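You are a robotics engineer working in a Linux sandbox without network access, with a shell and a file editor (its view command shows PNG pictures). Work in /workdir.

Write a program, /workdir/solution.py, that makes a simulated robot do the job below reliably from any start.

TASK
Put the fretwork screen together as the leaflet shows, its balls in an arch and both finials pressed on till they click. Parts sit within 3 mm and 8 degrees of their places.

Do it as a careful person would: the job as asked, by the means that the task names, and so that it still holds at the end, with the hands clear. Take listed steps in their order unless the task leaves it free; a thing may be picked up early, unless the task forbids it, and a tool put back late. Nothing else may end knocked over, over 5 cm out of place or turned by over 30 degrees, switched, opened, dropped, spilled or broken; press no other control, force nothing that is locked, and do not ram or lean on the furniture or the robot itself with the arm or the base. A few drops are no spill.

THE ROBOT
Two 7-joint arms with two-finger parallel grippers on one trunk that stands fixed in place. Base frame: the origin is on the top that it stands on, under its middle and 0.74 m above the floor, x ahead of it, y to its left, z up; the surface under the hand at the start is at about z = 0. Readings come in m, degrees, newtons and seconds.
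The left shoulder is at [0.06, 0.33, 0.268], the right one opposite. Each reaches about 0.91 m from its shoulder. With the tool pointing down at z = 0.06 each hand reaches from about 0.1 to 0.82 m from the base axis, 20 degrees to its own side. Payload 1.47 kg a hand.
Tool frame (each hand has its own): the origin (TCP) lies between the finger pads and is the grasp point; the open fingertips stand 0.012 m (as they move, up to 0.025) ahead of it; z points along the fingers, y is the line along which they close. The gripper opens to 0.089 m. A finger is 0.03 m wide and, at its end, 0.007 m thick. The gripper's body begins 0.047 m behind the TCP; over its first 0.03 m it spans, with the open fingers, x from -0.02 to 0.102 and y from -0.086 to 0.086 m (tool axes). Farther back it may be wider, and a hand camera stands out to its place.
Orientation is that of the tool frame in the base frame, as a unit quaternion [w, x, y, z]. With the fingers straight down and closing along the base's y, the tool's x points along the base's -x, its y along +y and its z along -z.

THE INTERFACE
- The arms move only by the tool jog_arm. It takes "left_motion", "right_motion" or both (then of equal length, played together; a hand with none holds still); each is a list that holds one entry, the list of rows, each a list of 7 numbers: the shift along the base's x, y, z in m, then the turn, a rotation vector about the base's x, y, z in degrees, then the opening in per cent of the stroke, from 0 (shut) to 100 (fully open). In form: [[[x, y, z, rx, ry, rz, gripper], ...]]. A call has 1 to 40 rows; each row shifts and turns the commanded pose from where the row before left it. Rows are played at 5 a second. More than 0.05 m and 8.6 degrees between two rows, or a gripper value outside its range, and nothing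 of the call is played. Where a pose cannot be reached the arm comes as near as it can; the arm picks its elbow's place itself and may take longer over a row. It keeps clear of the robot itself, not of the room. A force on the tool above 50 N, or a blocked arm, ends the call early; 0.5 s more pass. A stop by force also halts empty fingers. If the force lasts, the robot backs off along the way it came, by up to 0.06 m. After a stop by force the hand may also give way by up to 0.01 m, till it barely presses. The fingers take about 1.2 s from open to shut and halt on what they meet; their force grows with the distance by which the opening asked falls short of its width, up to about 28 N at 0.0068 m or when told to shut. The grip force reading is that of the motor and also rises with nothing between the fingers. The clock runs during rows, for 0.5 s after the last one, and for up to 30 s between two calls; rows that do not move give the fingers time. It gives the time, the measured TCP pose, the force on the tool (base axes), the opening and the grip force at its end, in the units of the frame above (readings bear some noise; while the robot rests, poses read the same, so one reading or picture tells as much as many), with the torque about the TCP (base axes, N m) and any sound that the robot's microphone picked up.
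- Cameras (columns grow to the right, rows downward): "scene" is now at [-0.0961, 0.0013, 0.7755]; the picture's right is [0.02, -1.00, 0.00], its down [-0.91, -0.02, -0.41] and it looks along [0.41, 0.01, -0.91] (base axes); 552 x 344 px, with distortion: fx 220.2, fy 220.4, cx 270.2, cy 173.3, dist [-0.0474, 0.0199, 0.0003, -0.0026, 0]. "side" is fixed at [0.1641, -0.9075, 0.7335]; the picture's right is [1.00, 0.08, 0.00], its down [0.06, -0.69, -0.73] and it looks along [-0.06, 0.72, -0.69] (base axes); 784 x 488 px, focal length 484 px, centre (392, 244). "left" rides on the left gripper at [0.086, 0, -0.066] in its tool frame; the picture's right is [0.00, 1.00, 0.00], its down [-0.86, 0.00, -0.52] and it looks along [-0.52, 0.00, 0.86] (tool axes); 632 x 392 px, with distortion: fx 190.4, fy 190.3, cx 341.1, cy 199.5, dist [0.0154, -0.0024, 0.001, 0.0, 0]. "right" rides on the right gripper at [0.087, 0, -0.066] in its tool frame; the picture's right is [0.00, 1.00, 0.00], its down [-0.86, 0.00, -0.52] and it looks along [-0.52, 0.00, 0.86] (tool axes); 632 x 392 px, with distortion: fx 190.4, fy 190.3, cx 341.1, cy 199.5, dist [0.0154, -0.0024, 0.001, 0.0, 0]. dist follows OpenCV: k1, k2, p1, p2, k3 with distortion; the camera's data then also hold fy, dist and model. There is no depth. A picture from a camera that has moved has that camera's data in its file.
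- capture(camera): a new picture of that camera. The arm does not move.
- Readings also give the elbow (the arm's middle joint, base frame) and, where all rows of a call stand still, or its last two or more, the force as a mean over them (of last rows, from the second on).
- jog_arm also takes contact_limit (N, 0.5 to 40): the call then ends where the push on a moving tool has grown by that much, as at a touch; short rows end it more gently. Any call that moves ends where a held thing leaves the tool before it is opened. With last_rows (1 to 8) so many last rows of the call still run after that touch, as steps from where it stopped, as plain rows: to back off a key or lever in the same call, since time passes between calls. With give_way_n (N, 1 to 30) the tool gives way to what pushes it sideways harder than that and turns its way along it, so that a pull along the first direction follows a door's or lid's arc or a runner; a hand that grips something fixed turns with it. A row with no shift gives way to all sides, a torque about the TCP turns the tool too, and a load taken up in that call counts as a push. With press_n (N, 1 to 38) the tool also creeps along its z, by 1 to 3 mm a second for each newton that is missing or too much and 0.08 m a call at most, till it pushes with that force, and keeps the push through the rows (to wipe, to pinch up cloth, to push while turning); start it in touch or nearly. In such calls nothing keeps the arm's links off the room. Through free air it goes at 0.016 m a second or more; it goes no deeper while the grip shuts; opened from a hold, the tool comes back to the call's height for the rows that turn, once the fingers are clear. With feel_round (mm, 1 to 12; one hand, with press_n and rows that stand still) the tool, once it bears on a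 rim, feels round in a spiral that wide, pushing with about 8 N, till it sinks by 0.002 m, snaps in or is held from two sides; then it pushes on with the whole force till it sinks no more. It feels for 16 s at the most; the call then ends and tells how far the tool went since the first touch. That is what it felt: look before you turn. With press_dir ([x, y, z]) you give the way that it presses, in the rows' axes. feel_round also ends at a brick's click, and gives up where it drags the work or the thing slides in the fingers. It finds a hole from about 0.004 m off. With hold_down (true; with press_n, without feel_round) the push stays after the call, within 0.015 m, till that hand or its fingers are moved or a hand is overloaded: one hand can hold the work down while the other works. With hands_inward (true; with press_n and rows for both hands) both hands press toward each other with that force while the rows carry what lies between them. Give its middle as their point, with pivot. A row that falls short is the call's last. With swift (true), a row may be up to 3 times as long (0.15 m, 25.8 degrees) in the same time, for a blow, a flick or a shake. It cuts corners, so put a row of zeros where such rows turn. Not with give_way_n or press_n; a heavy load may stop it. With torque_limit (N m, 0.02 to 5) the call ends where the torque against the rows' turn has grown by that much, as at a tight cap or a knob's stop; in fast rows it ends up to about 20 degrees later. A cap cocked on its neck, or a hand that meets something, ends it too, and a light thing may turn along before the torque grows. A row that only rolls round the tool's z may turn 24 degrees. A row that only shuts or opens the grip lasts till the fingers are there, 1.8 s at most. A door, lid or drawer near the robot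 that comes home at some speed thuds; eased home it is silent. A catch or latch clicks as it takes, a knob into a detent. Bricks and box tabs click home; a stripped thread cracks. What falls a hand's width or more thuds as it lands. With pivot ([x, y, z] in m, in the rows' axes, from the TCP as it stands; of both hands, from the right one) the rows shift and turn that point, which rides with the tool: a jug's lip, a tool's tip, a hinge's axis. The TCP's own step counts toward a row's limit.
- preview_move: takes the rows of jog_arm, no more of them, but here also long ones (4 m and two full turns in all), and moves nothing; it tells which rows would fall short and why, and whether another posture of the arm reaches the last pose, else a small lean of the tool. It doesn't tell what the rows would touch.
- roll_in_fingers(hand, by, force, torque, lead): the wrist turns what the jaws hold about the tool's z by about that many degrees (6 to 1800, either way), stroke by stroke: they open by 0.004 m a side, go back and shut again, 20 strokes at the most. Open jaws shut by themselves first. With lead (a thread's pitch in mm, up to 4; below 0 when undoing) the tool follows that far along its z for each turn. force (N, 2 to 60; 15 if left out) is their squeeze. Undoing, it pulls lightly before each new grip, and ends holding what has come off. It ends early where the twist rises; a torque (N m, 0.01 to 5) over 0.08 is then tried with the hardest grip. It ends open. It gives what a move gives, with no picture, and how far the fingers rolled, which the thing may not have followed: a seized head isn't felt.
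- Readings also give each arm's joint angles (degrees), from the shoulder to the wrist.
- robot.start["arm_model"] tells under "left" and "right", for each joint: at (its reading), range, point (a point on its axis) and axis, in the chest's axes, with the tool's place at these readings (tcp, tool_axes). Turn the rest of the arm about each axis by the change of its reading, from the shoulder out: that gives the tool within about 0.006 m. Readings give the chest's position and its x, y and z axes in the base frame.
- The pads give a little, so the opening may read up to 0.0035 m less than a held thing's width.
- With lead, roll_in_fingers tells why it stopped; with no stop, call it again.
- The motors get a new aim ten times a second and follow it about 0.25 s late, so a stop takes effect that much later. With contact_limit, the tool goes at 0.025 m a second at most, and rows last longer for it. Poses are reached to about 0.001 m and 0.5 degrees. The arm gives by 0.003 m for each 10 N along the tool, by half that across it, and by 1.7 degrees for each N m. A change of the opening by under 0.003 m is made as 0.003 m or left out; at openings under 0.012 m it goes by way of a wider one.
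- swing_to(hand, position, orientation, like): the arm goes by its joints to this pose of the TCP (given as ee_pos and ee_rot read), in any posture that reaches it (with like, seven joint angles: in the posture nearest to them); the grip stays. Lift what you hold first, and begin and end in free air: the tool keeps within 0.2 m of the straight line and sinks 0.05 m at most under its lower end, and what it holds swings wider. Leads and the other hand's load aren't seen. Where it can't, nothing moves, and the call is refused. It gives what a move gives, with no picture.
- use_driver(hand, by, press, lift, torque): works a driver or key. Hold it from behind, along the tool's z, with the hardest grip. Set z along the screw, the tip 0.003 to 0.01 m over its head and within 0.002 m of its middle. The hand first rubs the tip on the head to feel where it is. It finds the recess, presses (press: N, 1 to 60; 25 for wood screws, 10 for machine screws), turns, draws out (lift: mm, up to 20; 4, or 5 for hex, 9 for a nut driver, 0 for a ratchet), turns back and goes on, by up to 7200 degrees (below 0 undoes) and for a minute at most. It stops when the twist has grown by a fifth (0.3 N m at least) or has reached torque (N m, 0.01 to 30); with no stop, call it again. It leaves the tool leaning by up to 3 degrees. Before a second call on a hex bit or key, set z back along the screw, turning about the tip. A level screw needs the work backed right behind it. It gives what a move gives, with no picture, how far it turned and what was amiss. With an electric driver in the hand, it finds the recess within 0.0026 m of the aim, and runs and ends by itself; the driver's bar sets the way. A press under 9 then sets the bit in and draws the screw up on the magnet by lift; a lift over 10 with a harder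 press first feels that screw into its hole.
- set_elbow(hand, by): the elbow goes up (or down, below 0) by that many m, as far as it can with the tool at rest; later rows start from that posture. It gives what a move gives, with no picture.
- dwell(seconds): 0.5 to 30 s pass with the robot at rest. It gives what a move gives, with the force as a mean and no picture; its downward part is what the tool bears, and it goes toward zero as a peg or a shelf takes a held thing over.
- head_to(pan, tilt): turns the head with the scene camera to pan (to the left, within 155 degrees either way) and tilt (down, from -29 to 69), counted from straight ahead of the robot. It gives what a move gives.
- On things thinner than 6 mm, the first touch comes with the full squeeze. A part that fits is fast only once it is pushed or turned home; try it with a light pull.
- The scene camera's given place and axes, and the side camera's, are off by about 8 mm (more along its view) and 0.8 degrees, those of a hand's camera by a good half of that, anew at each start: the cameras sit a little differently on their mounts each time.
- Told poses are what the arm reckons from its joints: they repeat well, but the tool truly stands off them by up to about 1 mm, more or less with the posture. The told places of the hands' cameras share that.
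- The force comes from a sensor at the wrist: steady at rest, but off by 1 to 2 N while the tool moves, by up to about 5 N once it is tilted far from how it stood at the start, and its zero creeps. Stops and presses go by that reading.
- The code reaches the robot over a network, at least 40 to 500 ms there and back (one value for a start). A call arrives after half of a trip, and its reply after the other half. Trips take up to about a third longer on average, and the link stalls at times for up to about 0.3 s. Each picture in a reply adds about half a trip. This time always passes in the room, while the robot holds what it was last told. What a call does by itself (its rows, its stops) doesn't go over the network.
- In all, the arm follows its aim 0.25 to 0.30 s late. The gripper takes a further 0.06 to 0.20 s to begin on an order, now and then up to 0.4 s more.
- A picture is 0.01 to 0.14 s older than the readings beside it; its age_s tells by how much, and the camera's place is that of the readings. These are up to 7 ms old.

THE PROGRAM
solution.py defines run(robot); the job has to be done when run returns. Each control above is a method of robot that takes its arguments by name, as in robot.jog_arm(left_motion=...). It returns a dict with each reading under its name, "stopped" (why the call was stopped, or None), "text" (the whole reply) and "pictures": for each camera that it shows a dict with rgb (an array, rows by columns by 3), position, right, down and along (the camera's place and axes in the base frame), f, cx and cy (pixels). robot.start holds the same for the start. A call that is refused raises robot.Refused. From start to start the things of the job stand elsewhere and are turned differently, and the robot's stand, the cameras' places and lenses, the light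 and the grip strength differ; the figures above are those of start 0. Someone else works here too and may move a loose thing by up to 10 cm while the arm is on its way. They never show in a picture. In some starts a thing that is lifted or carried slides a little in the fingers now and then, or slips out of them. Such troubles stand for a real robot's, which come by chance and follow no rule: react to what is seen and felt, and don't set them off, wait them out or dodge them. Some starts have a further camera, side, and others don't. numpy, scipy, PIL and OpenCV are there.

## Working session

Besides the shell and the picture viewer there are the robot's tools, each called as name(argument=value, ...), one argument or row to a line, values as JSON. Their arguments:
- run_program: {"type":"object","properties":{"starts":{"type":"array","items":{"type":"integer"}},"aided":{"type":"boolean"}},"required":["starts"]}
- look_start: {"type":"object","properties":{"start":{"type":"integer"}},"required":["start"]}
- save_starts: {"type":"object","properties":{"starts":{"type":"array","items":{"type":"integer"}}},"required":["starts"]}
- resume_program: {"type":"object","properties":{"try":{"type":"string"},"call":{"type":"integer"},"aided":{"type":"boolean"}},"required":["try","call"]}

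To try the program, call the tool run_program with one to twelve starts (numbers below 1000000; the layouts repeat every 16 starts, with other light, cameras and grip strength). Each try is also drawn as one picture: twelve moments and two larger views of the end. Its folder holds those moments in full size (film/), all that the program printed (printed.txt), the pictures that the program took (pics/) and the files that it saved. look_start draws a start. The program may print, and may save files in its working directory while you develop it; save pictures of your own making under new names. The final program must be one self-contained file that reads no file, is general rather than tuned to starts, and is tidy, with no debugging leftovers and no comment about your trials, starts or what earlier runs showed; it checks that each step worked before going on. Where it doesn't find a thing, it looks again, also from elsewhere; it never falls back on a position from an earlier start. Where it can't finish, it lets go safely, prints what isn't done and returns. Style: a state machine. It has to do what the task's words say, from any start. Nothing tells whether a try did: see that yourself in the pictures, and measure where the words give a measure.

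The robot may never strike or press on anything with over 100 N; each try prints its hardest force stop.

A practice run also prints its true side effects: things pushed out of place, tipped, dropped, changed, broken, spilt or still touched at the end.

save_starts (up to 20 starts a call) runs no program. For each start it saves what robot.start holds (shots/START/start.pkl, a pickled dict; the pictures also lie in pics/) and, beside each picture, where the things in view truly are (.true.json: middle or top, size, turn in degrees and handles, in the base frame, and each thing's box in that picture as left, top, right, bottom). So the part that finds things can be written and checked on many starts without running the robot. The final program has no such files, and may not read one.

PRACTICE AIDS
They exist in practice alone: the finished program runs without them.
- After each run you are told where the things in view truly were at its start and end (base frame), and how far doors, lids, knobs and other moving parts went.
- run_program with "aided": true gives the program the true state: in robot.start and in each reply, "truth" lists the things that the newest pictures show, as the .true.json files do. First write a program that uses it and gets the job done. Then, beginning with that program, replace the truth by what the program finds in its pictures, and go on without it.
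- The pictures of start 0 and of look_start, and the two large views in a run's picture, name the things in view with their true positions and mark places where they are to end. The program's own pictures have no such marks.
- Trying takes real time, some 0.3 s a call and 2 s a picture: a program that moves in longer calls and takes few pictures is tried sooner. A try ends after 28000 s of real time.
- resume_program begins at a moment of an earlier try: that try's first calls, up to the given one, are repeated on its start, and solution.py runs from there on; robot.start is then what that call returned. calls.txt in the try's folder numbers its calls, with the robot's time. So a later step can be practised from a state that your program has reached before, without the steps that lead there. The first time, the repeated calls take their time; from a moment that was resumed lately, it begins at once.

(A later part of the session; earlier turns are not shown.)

run_program(
  starts=[112,113,114,115,116,117,118,119,120,121],
)

```text
start 112: the program ran to its end; ended at 965 s after 619 calls; force stops 0; side effects: none; picture: runs/040_start112/film.png
truly, at the start (base frame, m): low spindle middle [0.205, 0.377, 0.086], turned -82.0 degrees; maple ball middle [0.11, -0.024, 0.016], turned -161.0 degrees; middle spindle middle [0.189, 0.496, 0.086], turned -82.0 degrees; maple ball middle [0.128, -0.219, 0.016], turned -135.0 degrees; high spindle middle [0.213, 0.317, 0.086], turned -82.0 degrees; maple ball middle [0.219, -0.42, 0.028], turned -123.0 degrees; middle spindle middle [0.197, 0.436, 0.086], turned -82.0 degrees; maple ball middle [0.36, -0.559, 0.017], turned -100.0 degrees; low spindle middle [0.276, 0.416, 0.086], turned -82.0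 degrees; maple ball middle [0.132, -0.528, 0.016], turned 92.0 degrees; end post middle [0.266, 0.491, 0.095], turned -82.0 degrees; end post middle [0.285, 0.342, 0.095], turned -82.0 degrees; top rail middle [0.327, -0.015, 0.009], turned 85.0 degrees; acorn finial middle [0.242, -0.533, 0.012], turned 28.0 degrees; acorn finial middle [0.323, -0.312, 0.012], turned 139.0 degrees; leaflet middle [0.484, -0.329, 0.133], turned -89.0 degrees
truly, at the end (base frame, m): low spindle middle [0.19, -0.1, 0.086], turned -158.0 degrees; maple ball middle [0.19, 0.05, 0.094], turned -116.0 degrees; middle spindle middle [0.19, 0.05, 0.086], turned 118.0 degrees; maple ball middle [0.19, -0.05, 0.094], turned -160.0 degrees; high spindle middle [0.19, -0.001, 0.086], turned -113.0 degrees; maple ball middle [0.19, 0.1, 0.068], turned -177.0 degrees; middle spindle middle [0.19, -0.05, 0.086], turned -146.0 degrees; maple ball middle [0.19, -0.001, 0.12], turned -60.0 degrees; low spindle middle [0.19, 0.1, 0.086], turned -127.0 degrees; maple ball middle [0.19, -0.101, 0.068], turned 148.0 degrees; end post middle [0.19, -0.155, 0.095], turned -180.0 degrees; end post middle [0.19, 0.154, 0.095], turned 0.0 degrees; top rail middle [0.19, -0.001, 0.16], turned 90.0 degrees; acorn finial middle [0.19, -0.155, 0.189], turned -64.0 degrees; acorn finial middle [0.19, 0.154, 0.189], turned -20.0 degrees
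Setback: the left hand did not get through: stopped in row 17 (left hand): the held thing left the tool; the commanded pose is now the measured one
Setback: the right hand cannot get there
Setback: the right hand cannot get there
Setback: the right hand cannot get there
Setback: the right hand cannot get there
Setback: the right hand did not get through: stopped in row 4 (right hand): the held thing left the tool; the commanded pose is now the measured one
Setback: the right hand cannot get there
The screen is together.

start 113: the program ran to its end; ended at 1182 s after 727 calls; force stops 0; side effects: none; picture: runs/040_start113/film.png
truly, at the start (base frame, m): low spindle middle [0.284, 0.264, 0.086], turned -98.0 degrees; maple ball middle [0.123, -0.451, 0.016], turned -41.0 degrees; middle spindle middle [0.301, 0.383, 0.086], turned -98.0 degrees; maple ball middle [0.33, -0.292, 0.016], turned -33.0 degrees; high spindle middle [0.275, 0.204, 0.086], turned -98.0 degrees; maple ball middle [0.119, -0.554, 0.016], turned -144.0 degrees; middle spindle middle [0.292, 0.323, 0.086], turned -98.0 degrees; maple ball middle [0.192, -0.578, 0.016], turned 120.0 degrees; low spindle middle [0.362, 0.283, 0.086], turned -98.0 degrees; maple ball middle [0.208, -0.454, 0.028], turned -155.0 degrees; end post middle [0.373, 0.357, 0.095], turned -98.0 degrees; end post middle [0.352, 0.209, 0.095], turned -98.0 degrees; top rail middle [0.275, -0.041, 0.009], turned -94.0 degrees; acorn finial middle [0.145, -0.237, 0.012], turned -88.0 degrees; acorn finial middle [0.347, -0.486, 0.012], turned 169.0 degrees; drying block middle [0.325, 0.288, 0.013], turned -98.0 degrees
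truly, at the end (base frame, m): low spindle middle [0.19, -0.151, 0.086], turned -125.0 degrees; maple ball middle [0.191, -0.101, 0.094], turned -41.0 degrees; middle spindle middle [0.19, -0.1, 0.086], turned -110.0 degrees; maple ball middle [0.191, -0.051, 0.12], turned 11.0 degrees; high spindle middle [0.19, -0.051, 0.086], turned -101.0 degrees; maple ball middle [0.19, -0.151, 0.068], turned -1.0 degrees; middle spindle middle [0.19, 0.0, 0.086], turned -145.0 degrees; maple ball middle [0.19, 0.05, 0.068], turned -98.0 degrees; low spindle middle [0.19, 0.05, 0.086], turned -126.0 degrees; maple ball middle [0.19, -0.001, 0.094], turned -157.0 degrees; end post middle [0.19, 0.104, 0.095], turned -180.0 degrees; end post middle [0.19, -0.205, 0.095], turned -89.0 degrees; top rail middle [0.19, -0.05, 0.16], turned -90.0 degrees; acorn finial middle [0.19, 0.104, 0.189], turned 140.0 degrees; acorn finial middle [0.19, -0.205, 0.189], turned -164.0 degrees
Setback: the left hand did not get through: stopped in row 19 (left hand): the held thing left the tool; the commanded pose is now the measured one
Setback: the middle spindle is not in its seat
Setback: the right hand did not get through: stopped in row 13 (right hand): the held thing left the tool; the commanded pose is now the measured one
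Setback: the right hand did not get through: stopped in row 25 (right hand): the held thing left the tool; the commanded pose is now the measured one
The screen is together.

start 114: the program ran to its end; ended at 830 s after 501 calls; force stops 0; side effects: none; picture: runs/040_start114/film.png
truly, at the start (base frame, m): low spindle middle [0.176, 0.177, 0.086], turned -89.0 degrees; maple ball middle [0.163, -0.69, 0.016], turned -172.0 degrees; middle spindle middle [0.174, 0.297, 0.086], turned -89.0 degrees; maple ball middle [0.278, -0.544, 0.028], turned -159.0 degrees; high spindle middle [0.176, 0.117, 0.086], turned -89.0 degrees; maple ball middle [0.324, -0.636, 0.016], turned -2.0 degrees; middle spindle middle [0.175, 0.237, 0.086], turned -89.0 degrees; maple ball middle [0.329, -0.431, 0.016], turned -46.0 degrees; low spindle middle [0.25, 0.208, 0.086], turned -89.0 degrees; maple ball middle [0.119, -0.481, 0.016], turned -176.0 degrees; end post middle [0.25, 0.283, 0.095], turned -89.0 degrees; end post middle [0.251, 0.133, 0.095], turned -89.0 degrees; top rail middle [0.296, -0.132, 0.009], turned -89.0 degrees; acorn finial middle [0.232, -0.415, 0.024], turned 37.0 degrees; acorn finial middle [0.116, -0.574, 0.012], turned 104.0 degrees; peg board middle [0.23, -0.51, 0.011], turned -90.0 degrees
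truly, at the end (base frame, m): low spindle middle [0.191, -0.25, 0.086], turned 0.0 degrees; maple ball middle [0.191, -0.251, 0.068], turned -148.0 degrees; middle spindle middle [0.191, -0.1, 0.086], turned -89.0 degrees; maple ball middle [0.191, -0.2, 0.094], turned -24.0 degrees; high spindle middle [0.191, -0.15, 0.086], turned -59.0 degrees; maple ball middle [0.19, -0.05, 0.068], turned 121.0 degrees; middle spindle middle [0.191, -0.2, 0.086], turned -14.0 degrees; maple ball middle [0.191, -0.151, 0.12], turned -30.0 degrees; low spindle middle [0.191, -0.05, 0.086], turned -132.0 degrees; maple ball middle [0.191, -0.1, 0.094], turned -43.0 degrees; end post middle [0.191, 0.005, 0.095], turned -90.0 degrees; end post middle [0.191, -0.305, 0.095], turned -89.0 degrees; top rail middle [0.191, -0.15, 0.16], turned -90.0 degrees; acorn finial middle [0.191, 0.005, 0.189], turned 1.0 degrees; acorn finial middle [0.191, -0.305, 0.189], turned -41.0 degrees
Setback: the ball is no longer where it was
The screen is together.

start 115: the program ran to its end; ended at 1088 s after 676 calls; force stops 0; side effects: none; picture: runs/040_start115/film.png
truly, at the start (base frame, m): low spindle middle [0.185, 0.254, 0.086], turned -83.0 degrees; maple ball middle [0.122, -0.249, 0.016], turned -165.0 degrees; middle spindle middle [0.171, 0.374, 0.086], turned -83.0 degrees; maple ball middle [0.246, -0.493, 0.028], turned 59.0 degrees; high spindle middle [0.192, 0.195, 0.086], turned -83.0 degrees; maple ball middle [0.256, -0.324, 0.028], turned -31.0 degrees; middle spindle middle [0.178, 0.314, 0.086], turned -83.0 degrees; maple ball middle [0.328, -0.436, 0.016], turned 79.0 degrees; low spindle middle [0.256, 0.293, 0.086], turned -83.0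 degrees; maple ball middle [0.242, -0.577, 0.016], turned -156.0 degrees; end post middle [0.247, 0.367, 0.095], turned -83.0 degrees; end post middle [0.264, 0.219, 0.095], turned -83.0 degrees; top rail middle [0.26, -0.038, 0.009], turned -95.0 degrees; acorn finial middle [0.114, -0.416, 0.012], turned 86.0 degrees; acorn finial middle [0.13, -0.522, 0.012], turned 110.0 degrees; leaflet middle [0.473, -0.349, 0.133], turned -87.0 degrees
truly, at the end (base frame, m): low spindle middle [0.191, -0.15, 0.086], turned -22.0 degrees; maple ball middle [0.19, -0.05, 0.12], turned 107.0 degrees; middle spindle middle [0.191, -0.001, 0.086], turned -85.0 degrees; maple ball middle [0.19, 0.049, 0.068], turned 154.0 degrees; high spindle middle [0.191, -0.051, 0.086], turned -52.0 degrees; maple ball middle [0.191, -0.001, 0.094], turned 83.0 degrees; middle spindle middle [0.191, -0.1, 0.086], turned -83.0 degrees; maple ball middle [0.191, -0.101, 0.094], turned 169.0 degrees; low spindle middle [0.19, 0.049, 0.086], turned -124.0 degrees; maple ball middle [0.191, -0.15, 0.068], turned -155.0 degrees; end post middle [0.191, 0.104, 0.095], turned -90.0 degrees; end post middle [0.191, -0.205, 0.095], turned -90.0 degrees; top rail middle [0.191, -0.051, 0.16], turned -90.0 degrees; acorn finial middle [0.191, -0.205, 0.189], turned 63.0 degrees; acorn finial middle [0.191, 0.104, 0.189], turned 12.0 degrees
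Setback: the right hand cannot get there
Setback: the right hand cannot get there
Setback: the right hand cannot get there
The screen is together.

start 116: the program ran to its end; ended at 1057 s after 667 calls; force stops 0; side effects: none; picture: runs/040_start116/film.png
truly, at the start (base frame, m): low spindle middle [0.225, 0.213, 0.086], turned -80.0 degrees; maple ball middle [0.265, -0.266, 0.017], turned -39.0 degrees; middle spindle middle [0.204, 0.331, 0.086], turned -80.0 degrees; maple ball middle [0.114, -0.495, 0.016], turned -162.0 degrees; high spindle middle [0.235, 0.154, 0.086], turned -80.0 degrees; maple ball middle [0.139, -0.591, 0.016], turned 80.0 degrees; middle spindle middle [0.214, 0.272, 0.086], turned -80.0 degrees; maple ball middle [0.205, -0.676, 0.016], turned -5.0 degrees; low spindle middle [0.293, 0.255, 0.086], turned -80.0 degrees; maple ball middle [0.219, -0.438, 0.028], turned -153.0 degrees; end post middle [0.28, 0.329, 0.095], turned -80.0 degrees; end post middle [0.306, 0.181, 0.095], turned -80.0 degrees; top rail middle [0.356, -0.122, 0.009], turned 90.0 degrees; acorn finial middle [0.279, -0.146, 0.012], turned -177.0 degrees; acorn finial middle [0.343, -0.416, 0.012], turned -144.0 degrees; bottom rail middle [0.19, -0.15, 0.013], turned -90.0 degrees
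truly, at the end (base frame, m): low spindle middle [0.19, -0.25, 0.086], turned -16.0 degrees; maple ball middle [0.19, -0.151, 0.12], turned -61.0 degrees; middle spindle middle [0.19, -0.1, 0.086], turned -21.0 degrees; maple ball middle [0.19, -0.2, 0.094], turned -41.0 degrees; high spindle middle [0.19, -0.15, 0.086], turned 118.0 degrees; maple ball middle [0.191, -0.051, 0.068], turned 152.0 degrees; middle spindle middle [0.19, -0.2, 0.086], turned 169.0 degrees; maple ball middle [0.191, -0.25, 0.068], turned 84.0 degrees; low spindle middle [0.191, -0.05, 0.086], turned -46.0 degrees; maple ball middle [0.191, -0.1, 0.094], turned -64.0 degrees; end post middle [0.191, 0.005, 0.095], turned 180.0 degrees; end post middle [0.19, -0.305, 0.095], turned -90.0 degrees; top rail middle [0.191, -0.15, 0.16], turned 90.0 degrees; acorn finial middle [0.19, -0.305, 0.189], turned 89.0 degrees; acorn finial middle [0.191, 0.005, 0.189], turned 8.0 degrees
Setback: the left hand did not get through: stopped in row 11 (left hand): the held thing left the tool; the commanded pose is now the measured one
Setback: the left hand cannot get there
Setback: the left hand cannot get there
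Setback: the left hand cannot get there
Setback: the left hand cannot get there
Setback: the right hand cannot get there
Setback: the right hand cannot get there
Setback: the right hand cannot get there
Setback: the right hand cannot get there
Setback: something is in the way of the finial
The screen is together.

start 117: the program ran to its end; ended at 875 s after 558 calls; force stops 0; side effects: none; picture: runs/040_start117/film.png
truly, at the start (base frame, m): low spindle middle [0.249, 0.218, 0.086], turned -101.0 degrees; maple ball middle [0.201, -0.366, 0.02], turned 179.0 degrees; middle spindle middle [0.271, 0.336, 0.086], turned -101.0 degrees; maple ball middle [0.339, -0.418, 0.016], turned 123.0 degrees; high spindle middle [0.238, 0.159, 0.086], turned -101.0 degrees; maple ball middle [0.185, -0.658, 0.016], turned 168.0 degrees; middle spindle middle [0.26, 0.277, 0.086], turned -101.0 degrees; maple ball middle [0.342, -0.482, 0.016], turned 55.0 degrees; low spindle middle [0.328, 0.234, 0.086], turned -101.0 degrees; maple ball middle [0.105, -0.635, 0.016], turned -60.0 degrees; end post middle [0.342, 0.307, 0.095], turned -101.0 degrees; end post middle [0.314, 0.16, 0.095], turned -101.0 degrees; top rail middle [0.297, -0.111, 0.009], turned -91.0 degrees; acorn finial middle [0.271, -0.671, 0.012], turned -121.0 degrees; acorn finial middle [0.137, -0.551, 0.012], turned 11.0 degrees; bottom rail middle [0.19, -0.15, 0.013], turned -90.0 degrees
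truly, at the end (base frame, m): low spindle middle [0.19, -0.25, 0.086], turned -11.0 degrees; maple ball middle [0.191, -0.15, 0.12], turned -108.0 degrees; middle spindle middle [0.19, -0.1, 0.086], turned -39.0 degrees; maple ball middle [0.19, -0.1, 0.094], turned -161.0 degrees; high spindle middle [0.191, -0.15, 0.086], turned -133.0 degrees; maple ball middle [0.19, -0.25, 0.068], turned -176.0 degrees; middle spindle middle [0.191, -0.2, 0.086], turned 96.0 degrees; maple ball middle [0.19, -0.2, 0.094], turned 101.0 degrees; low spindle middle [0.191, -0.05, 0.086], turned -150.0 degrees; maple ball middle [0.19, -0.05, 0.068], turned 51.0 degrees; end post middle [0.191, 0.005, 0.095], turned -89.0 degrees; end post middle [0.191, -0.305, 0.095], turned -90.0 degrees; top rail middle [0.19, -0.15, 0.16], turned -90.0 degrees; acorn finial middle [0.191, 0.005, 0.189], turned -122.0 degrees; acorn finial middle [0.191, -0.305, 0.189], turned -45.0 degrees
Setback: the finial is no longer where it was
Setback: the right hand did not get through: stopped in row 11 (right hand): the held thing left the tool; the commanded pose is now the measured one
The screen is together.

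start 118: the program ran to its end; ended at 818 s after 493 calls; force stops 0; side effects: none; picture: runs/040_start118/film.png
truly, at the start (base frame, m): low spindle middle [0.177, 0.183, 0.086], turned -84.0 degrees; maple ball middle [0.275, -0.178, 0.016], turned -65.0 degrees; middle spindle middle [0.165, 0.302, 0.086], turned -84.0 degrees; maple ball middle [0.247, -0.559, 0.028], turned 13.0 degrees; high spindle middle [0.183, 0.123, 0.086], turned -84.0 degrees; maple ball middle [0.122, -0.502, 0.016], turned -43.0 degrees; middle spindle middle [0.171, 0.243, 0.086], turned -84.0 degrees; maple ball middle [0.198, -0.736, 0.017], turned -1.0 degrees; low spindle middle [0.249, 0.22, 0.086], turned -84.0 degrees; maple ball middle [0.145, -0.651, 0.016], turned -31.0 degrees; end post middle [0.241, 0.295, 0.095], turned -84.0 degrees; end post middle [0.256, 0.146, 0.095], turned -84.0 degrees; top rail middle [0.481, 0.059, 0.009], turned -86.0 degrees; acorn finial middle [0.145, -0.583, 0.02], turned 158.0 degrees; acorn finial middle [0.351, -0.471, 0.012], turned 15.0 degrees; bottom rail middle [0.19, -0.15, 0.013], turned -90.0 degrees
truly, at the end (base frame, m): low spindle middle [0.191, -0.25, 0.086], turned 37.0 degrees; maple ball middle [0.191, -0.101, 0.094], turned -52.0 degrees; middle spindle middle [0.191, -0.1, 0.086], turned -83.0 degrees; maple ball middle [0.19, -0.051, 0.068], turned 83.0 degrees; high spindle middle [0.19, -0.151, 0.086], turned -146.0 degrees; maple ball middle [0.19, -0.201, 0.094], turned -27.0 degrees; middle spindle middle [0.191, -0.201, 0.086], turned -113.0 degrees; maple ball middle [0.19, -0.151, 0.12], turned -124.0 degrees; low spindle middle [0.191, -0.051, 0.086], turned -85.0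 degrees; maple ball middle [0.191, -0.25, 0.068], turned 44.0 degrees; end post middle [0.191, 0.004, 0.095], turned -89.0 degrees; end post middle [0.191, -0.305, 0.095], turned -90.0 degrees; top rail middle [0.19, -0.151, 0.16], turned -90.0 degrees; acorn finial middle [0.191, 0.004, 0.189], turned -79.0 degrees; acorn finial middle [0.191, -0.305, 0.189], turned -61.0 degrees
Setback: the ball is no longer where it was
The screen is together.

start 119: the program ran to its end; ended at 875 s after 566 calls; force stops 0; side effects: none; picture: runs/040_start119/film.png
truly, at the start (base frame, m): low spindle middle [0.175, 0.511, 0.086], turned -113.0 degrees; maple ball middle [0.353, 0.185, 0.016], turned 118.0 degrees; middle spindle middle [0.222, 0.621, 0.086], turned -113.0 degrees; maple ball middle [0.356, -0.207, 0.016], turned 162.0 degrees; high spindle middle [0.152, 0.455, 0.086], turned -113.0 degrees; maple ball middle [0.326, -0.263, 0.016], turned 13.0 degrees; middle spindle middle [0.199, 0.566, 0.086], turned -113.0 degrees; maple ball middle [0.256, -0.382, 0.016], turned 141.0 degrees; low spindle middle [0.256, 0.509, 0.086], turned -113.0 degrees; maple ball middle [0.272, -0.302, 0.028], turned -9.0 degrees; end post middle [0.285, 0.578, 0.095], turned -113.0 degrees; end post middle [0.226, 0.44, 0.095], turned -113.0 degrees; top rail middle [0.275, 0.147, 0.009], turned -83.0 degrees; acorn finial middle [0.117, 0.023, 0.012], turned -79.0 degrees; acorn finial middle [0.125, -0.112, 0.012], turned 76.0 degrees; leaflet middle [0.494, -0.1, 0.133], turned -87.0 degrees
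truly, at the end (base frame, m): low spindle middle [0.191, 0.049, 0.086], turned 52.0 degrees; maple ball middle [0.19, 0.15, 0.12], turned -1.0 degrees; middle spindle middle [0.191, 0.199, 0.086], turned 157.0 degrees; maple ball middle [0.191, 0.2, 0.094], turned -147.0 degrees; high spindle middle [0.191, 0.15, 0.086], turned 115.0 degrees; maple ball middle [0.191, 0.1, 0.094], turned 85.0 degrees; middle spindle middle [0.191, 0.099, 0.086], turned 96.0 degrees; maple ball middle [0.19, 0.05, 0.068], turned 114.0 degrees; low spindle middle [0.191, 0.249, 0.086], turned 137.0 degrees; maple ball middle [0.19, 0.25, 0.068], turned -170.0 degrees; end post middle [0.191, 0.305, 0.095], turned -180.0 degrees; end post middle [0.191, -0.005, 0.095], turned -90.0 degrees; top rail middle [0.191, 0.15, 0.16], turned -90.0 degrees; acorn finial middle [0.191, 0.305, 0.189], turned 59.0 degrees; acorn finial middle [0.191, -0.005, 0.189], turned -65.0 degrees
Setback: the left hand cannot get there
The screen is together.

start 120: the program ran to its end; ended at 1076 s after 627 calls; force stops 0; side effects: none; picture: runs/040_start120/film.png
truly, at the start (base frame, m): low spindle middle [0.231, 0.421, 0.086], turned -63.0 degrees; maple ball middle [0.095, 0.075, 0.016], turned -138.0 degrees; middle spindle middle [0.177, 0.528, 0.086], turned -63.0 degrees; maple ball middle [0.233, -0.196, 0.028], turned 166.0 degrees; high spindle middle [0.258, 0.367, 0.086], turned -63.0 degrees; maple ball middle [0.168, -0.361, 0.017], turned -106.0 degrees; middle spindle middle [0.204, 0.474, 0.086], turned -63.0 degrees; maple ball middle [0.116, -0.249, 0.016], turned -89.0 degrees; low spindle middle [0.284, 0.481, 0.086], turned -63.0 degrees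; maple ball middle [0.227, -0.489, 0.016], turned 139.0 degrees; end post middle [0.251, 0.548, 0.095], turned -63.0 degrees; end post middle [0.318, 0.414, 0.095], turned -63.0 degrees; top rail middle [0.426, 0.147, 0.009], turned 40.0 degrees; acorn finial middle [0.315, -0.411, 0.024], turned 103.0 degrees; acorn finial middle [0.097, -0.128, 0.012], turned -53.0 degrees; leaflet middle [0.486, -0.24, 0.133], turned -96.0 degrees
truly, at the end (base frame, m): low spindle middle [0.191, -0.05, 0.086], turned 146.0 degrees; maple ball middle [0.19, -0.001, 0.094], turned -108.0 degrees; middle spindle middle [0.191, 0.1, 0.086], turned 147.0 degrees; maple ball middle [0.191, 0.1, 0.094], turned 70.0 degrees; high spindle middle [0.191, 0.05, 0.086], turned -93.0 degrees; maple ball middle [0.19, 0.05, 0.12], turned -42.0 degrees; middle spindle middle [0.191, 0.0, 0.086], turned 152.0 degrees; maple ball middle [0.191, -0.05, 0.068], turned -22.0 degrees; low spindle middle [0.191, 0.15, 0.086], turned 155.0 degrees; maple ball middle [0.191, 0.149, 0.068], turned 147.0 degrees; end post middle [0.191, 0.205, 0.095], turned -90.0 degrees; end post middle [0.191, -0.105, 0.095], turned 180.0 degrees; top rail middle [0.191, 0.049, 0.16], turned 90.0 degrees; acorn finial middle [0.191, -0.105, 0.189], turned -75.0 degrees; acorn finial middle [0.191, 0.205, 0.189], turned -17.0 degrees
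Setback: the top rail is no longer where it was
The screen is together.

start 121: the program ran to its end; ended at 862 s after 500 calls; force stops 0; side effects: none; picture: runs/040_start121/film.png
truly, at the start (base frame, m): low spindle middle [0.316, 0.265, 0.086], turned -105.0 degrees; maple ball middle [0.197, -0.577, 0.028], turned -174.0 degrees; middle spindle middle [0.348, 0.381, 0.086], turned -105.0 degrees; maple ball middle [0.262, -0.434, 0.028], turned -113.0 degrees; high spindle middle [0.301, 0.207, 0.086], turned -105.0 degrees; maple ball middle [0.336, -0.563, 0.016], turned -117.0 degrees; middle spindle middle [0.332, 0.323, 0.086], turned -105.0 degrees; maple ball middle [0.337, -0.475, 0.016], turned 34.0 degrees; low spindle middle [0.397, 0.274, 0.086], turned -105.0 degrees; maple ball middle [0.119, -0.574, 0.016], turned 170.0 degrees; end post middle [0.416, 0.347, 0.095], turned -105.0 degrees; end post middle [0.377, 0.202, 0.095], turned -105.0 degrees; top rail middle [0.307, -0.078, 0.009], turned -88.0 degrees; acorn finial middle [0.318, -0.316, 0.012], turned -36.0 degrees; acorn finial middle [0.22, -0.642, 0.012], turned 45.0 degrees; peg board middle [0.23, -0.46, 0.011], turned -90.0 degrees
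truly, at the end (base frame, m): low spindle middle [0.19, -0.2, 0.086], turned 7.0 degrees; maple ball middle [0.191, -0.151, 0.094], turned 175.0 degrees; middle spindle middle [0.19, -0.05, 0.086], turned -132.0 degrees; maple ball middle [0.191, -0.101, 0.12], turned -98.0 degrees; high spindle middle [0.19, -0.1, 0.086], turned -148.0 degrees; maple ball middle [0.19, -0.201, 0.068], turned -120.0 degrees; middle spindle middle [0.19, -0.15, 0.086], turned -167.0 degrees; maple ball middle [0.19, -0.05, 0.094], turned -12.0 degrees; low spindle middle [0.191, 0.0, 0.086], turned -148.0 degrees; maple ball middle [0.19, 0.0, 0.068], turned -177.0 degrees; end post middle [0.191, 0.055, 0.095], turned -180.0 degrees; end post middle [0.19, -0.255, 0.095], turned -89.0 degrees; top rail middle [0.19, -0.1, 0.16], turned -90.0 degrees; acorn finial middle [0.191, 0.055, 0.189], turned 2.0 degrees; acorn finial middle [0.19, -0.255, 0.189], turned 62.0 degrees
Setback: the ball is no longer where it was
The screen is together.
```

```bash
cd /workdir; md5sum solution.py tmp/final_039.py runs/039_start102/solution.py runs/040_start121/solution.py; for k in 'The screen is together' 'left the tool' 'no longer where' 'cannot get there' 'in the way' 'not in its seat'; do echo "$k: $(cat runs/0{39,40}_*/printed.txt | grep -c "$k") times in $(grep -l "$k" runs/0{39,40}_*/printed.txt | wc -l) tries"; done
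```

```text
e3a94624dc44e5a05822b2b5d48067ea  solution.py
e3a94624dc44e5a05822b2b5d48067ea  tmp/final_039.py
e3a94624dc44e5a05822b2b5d48067ea  runs/039_start102/solution.py
e3a94624dc44e5a05822b2b5d48067ea  runs/040_start121/solution.py
The screen is together: 20 times in 20 tries
left the tool: 7 times in 4 tries
no longer where: 8 times in 8 tries
cannot get there: 22 times in 6 tries
in the way: 1 times in 1 tries
not in its seat: 1 times in 1 tries
```

View /workdir/runs/040_start116/film.png

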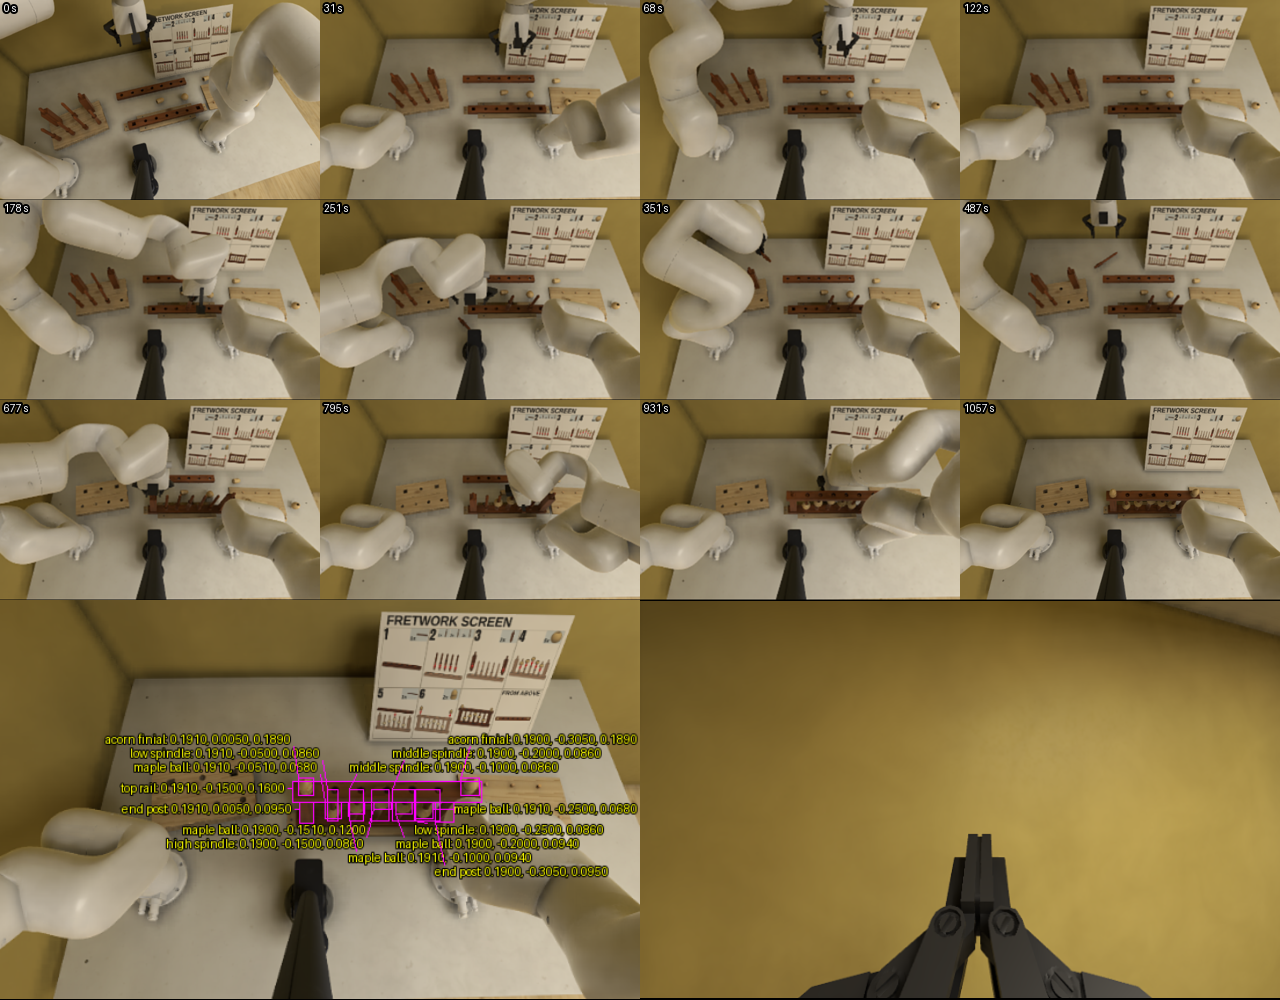

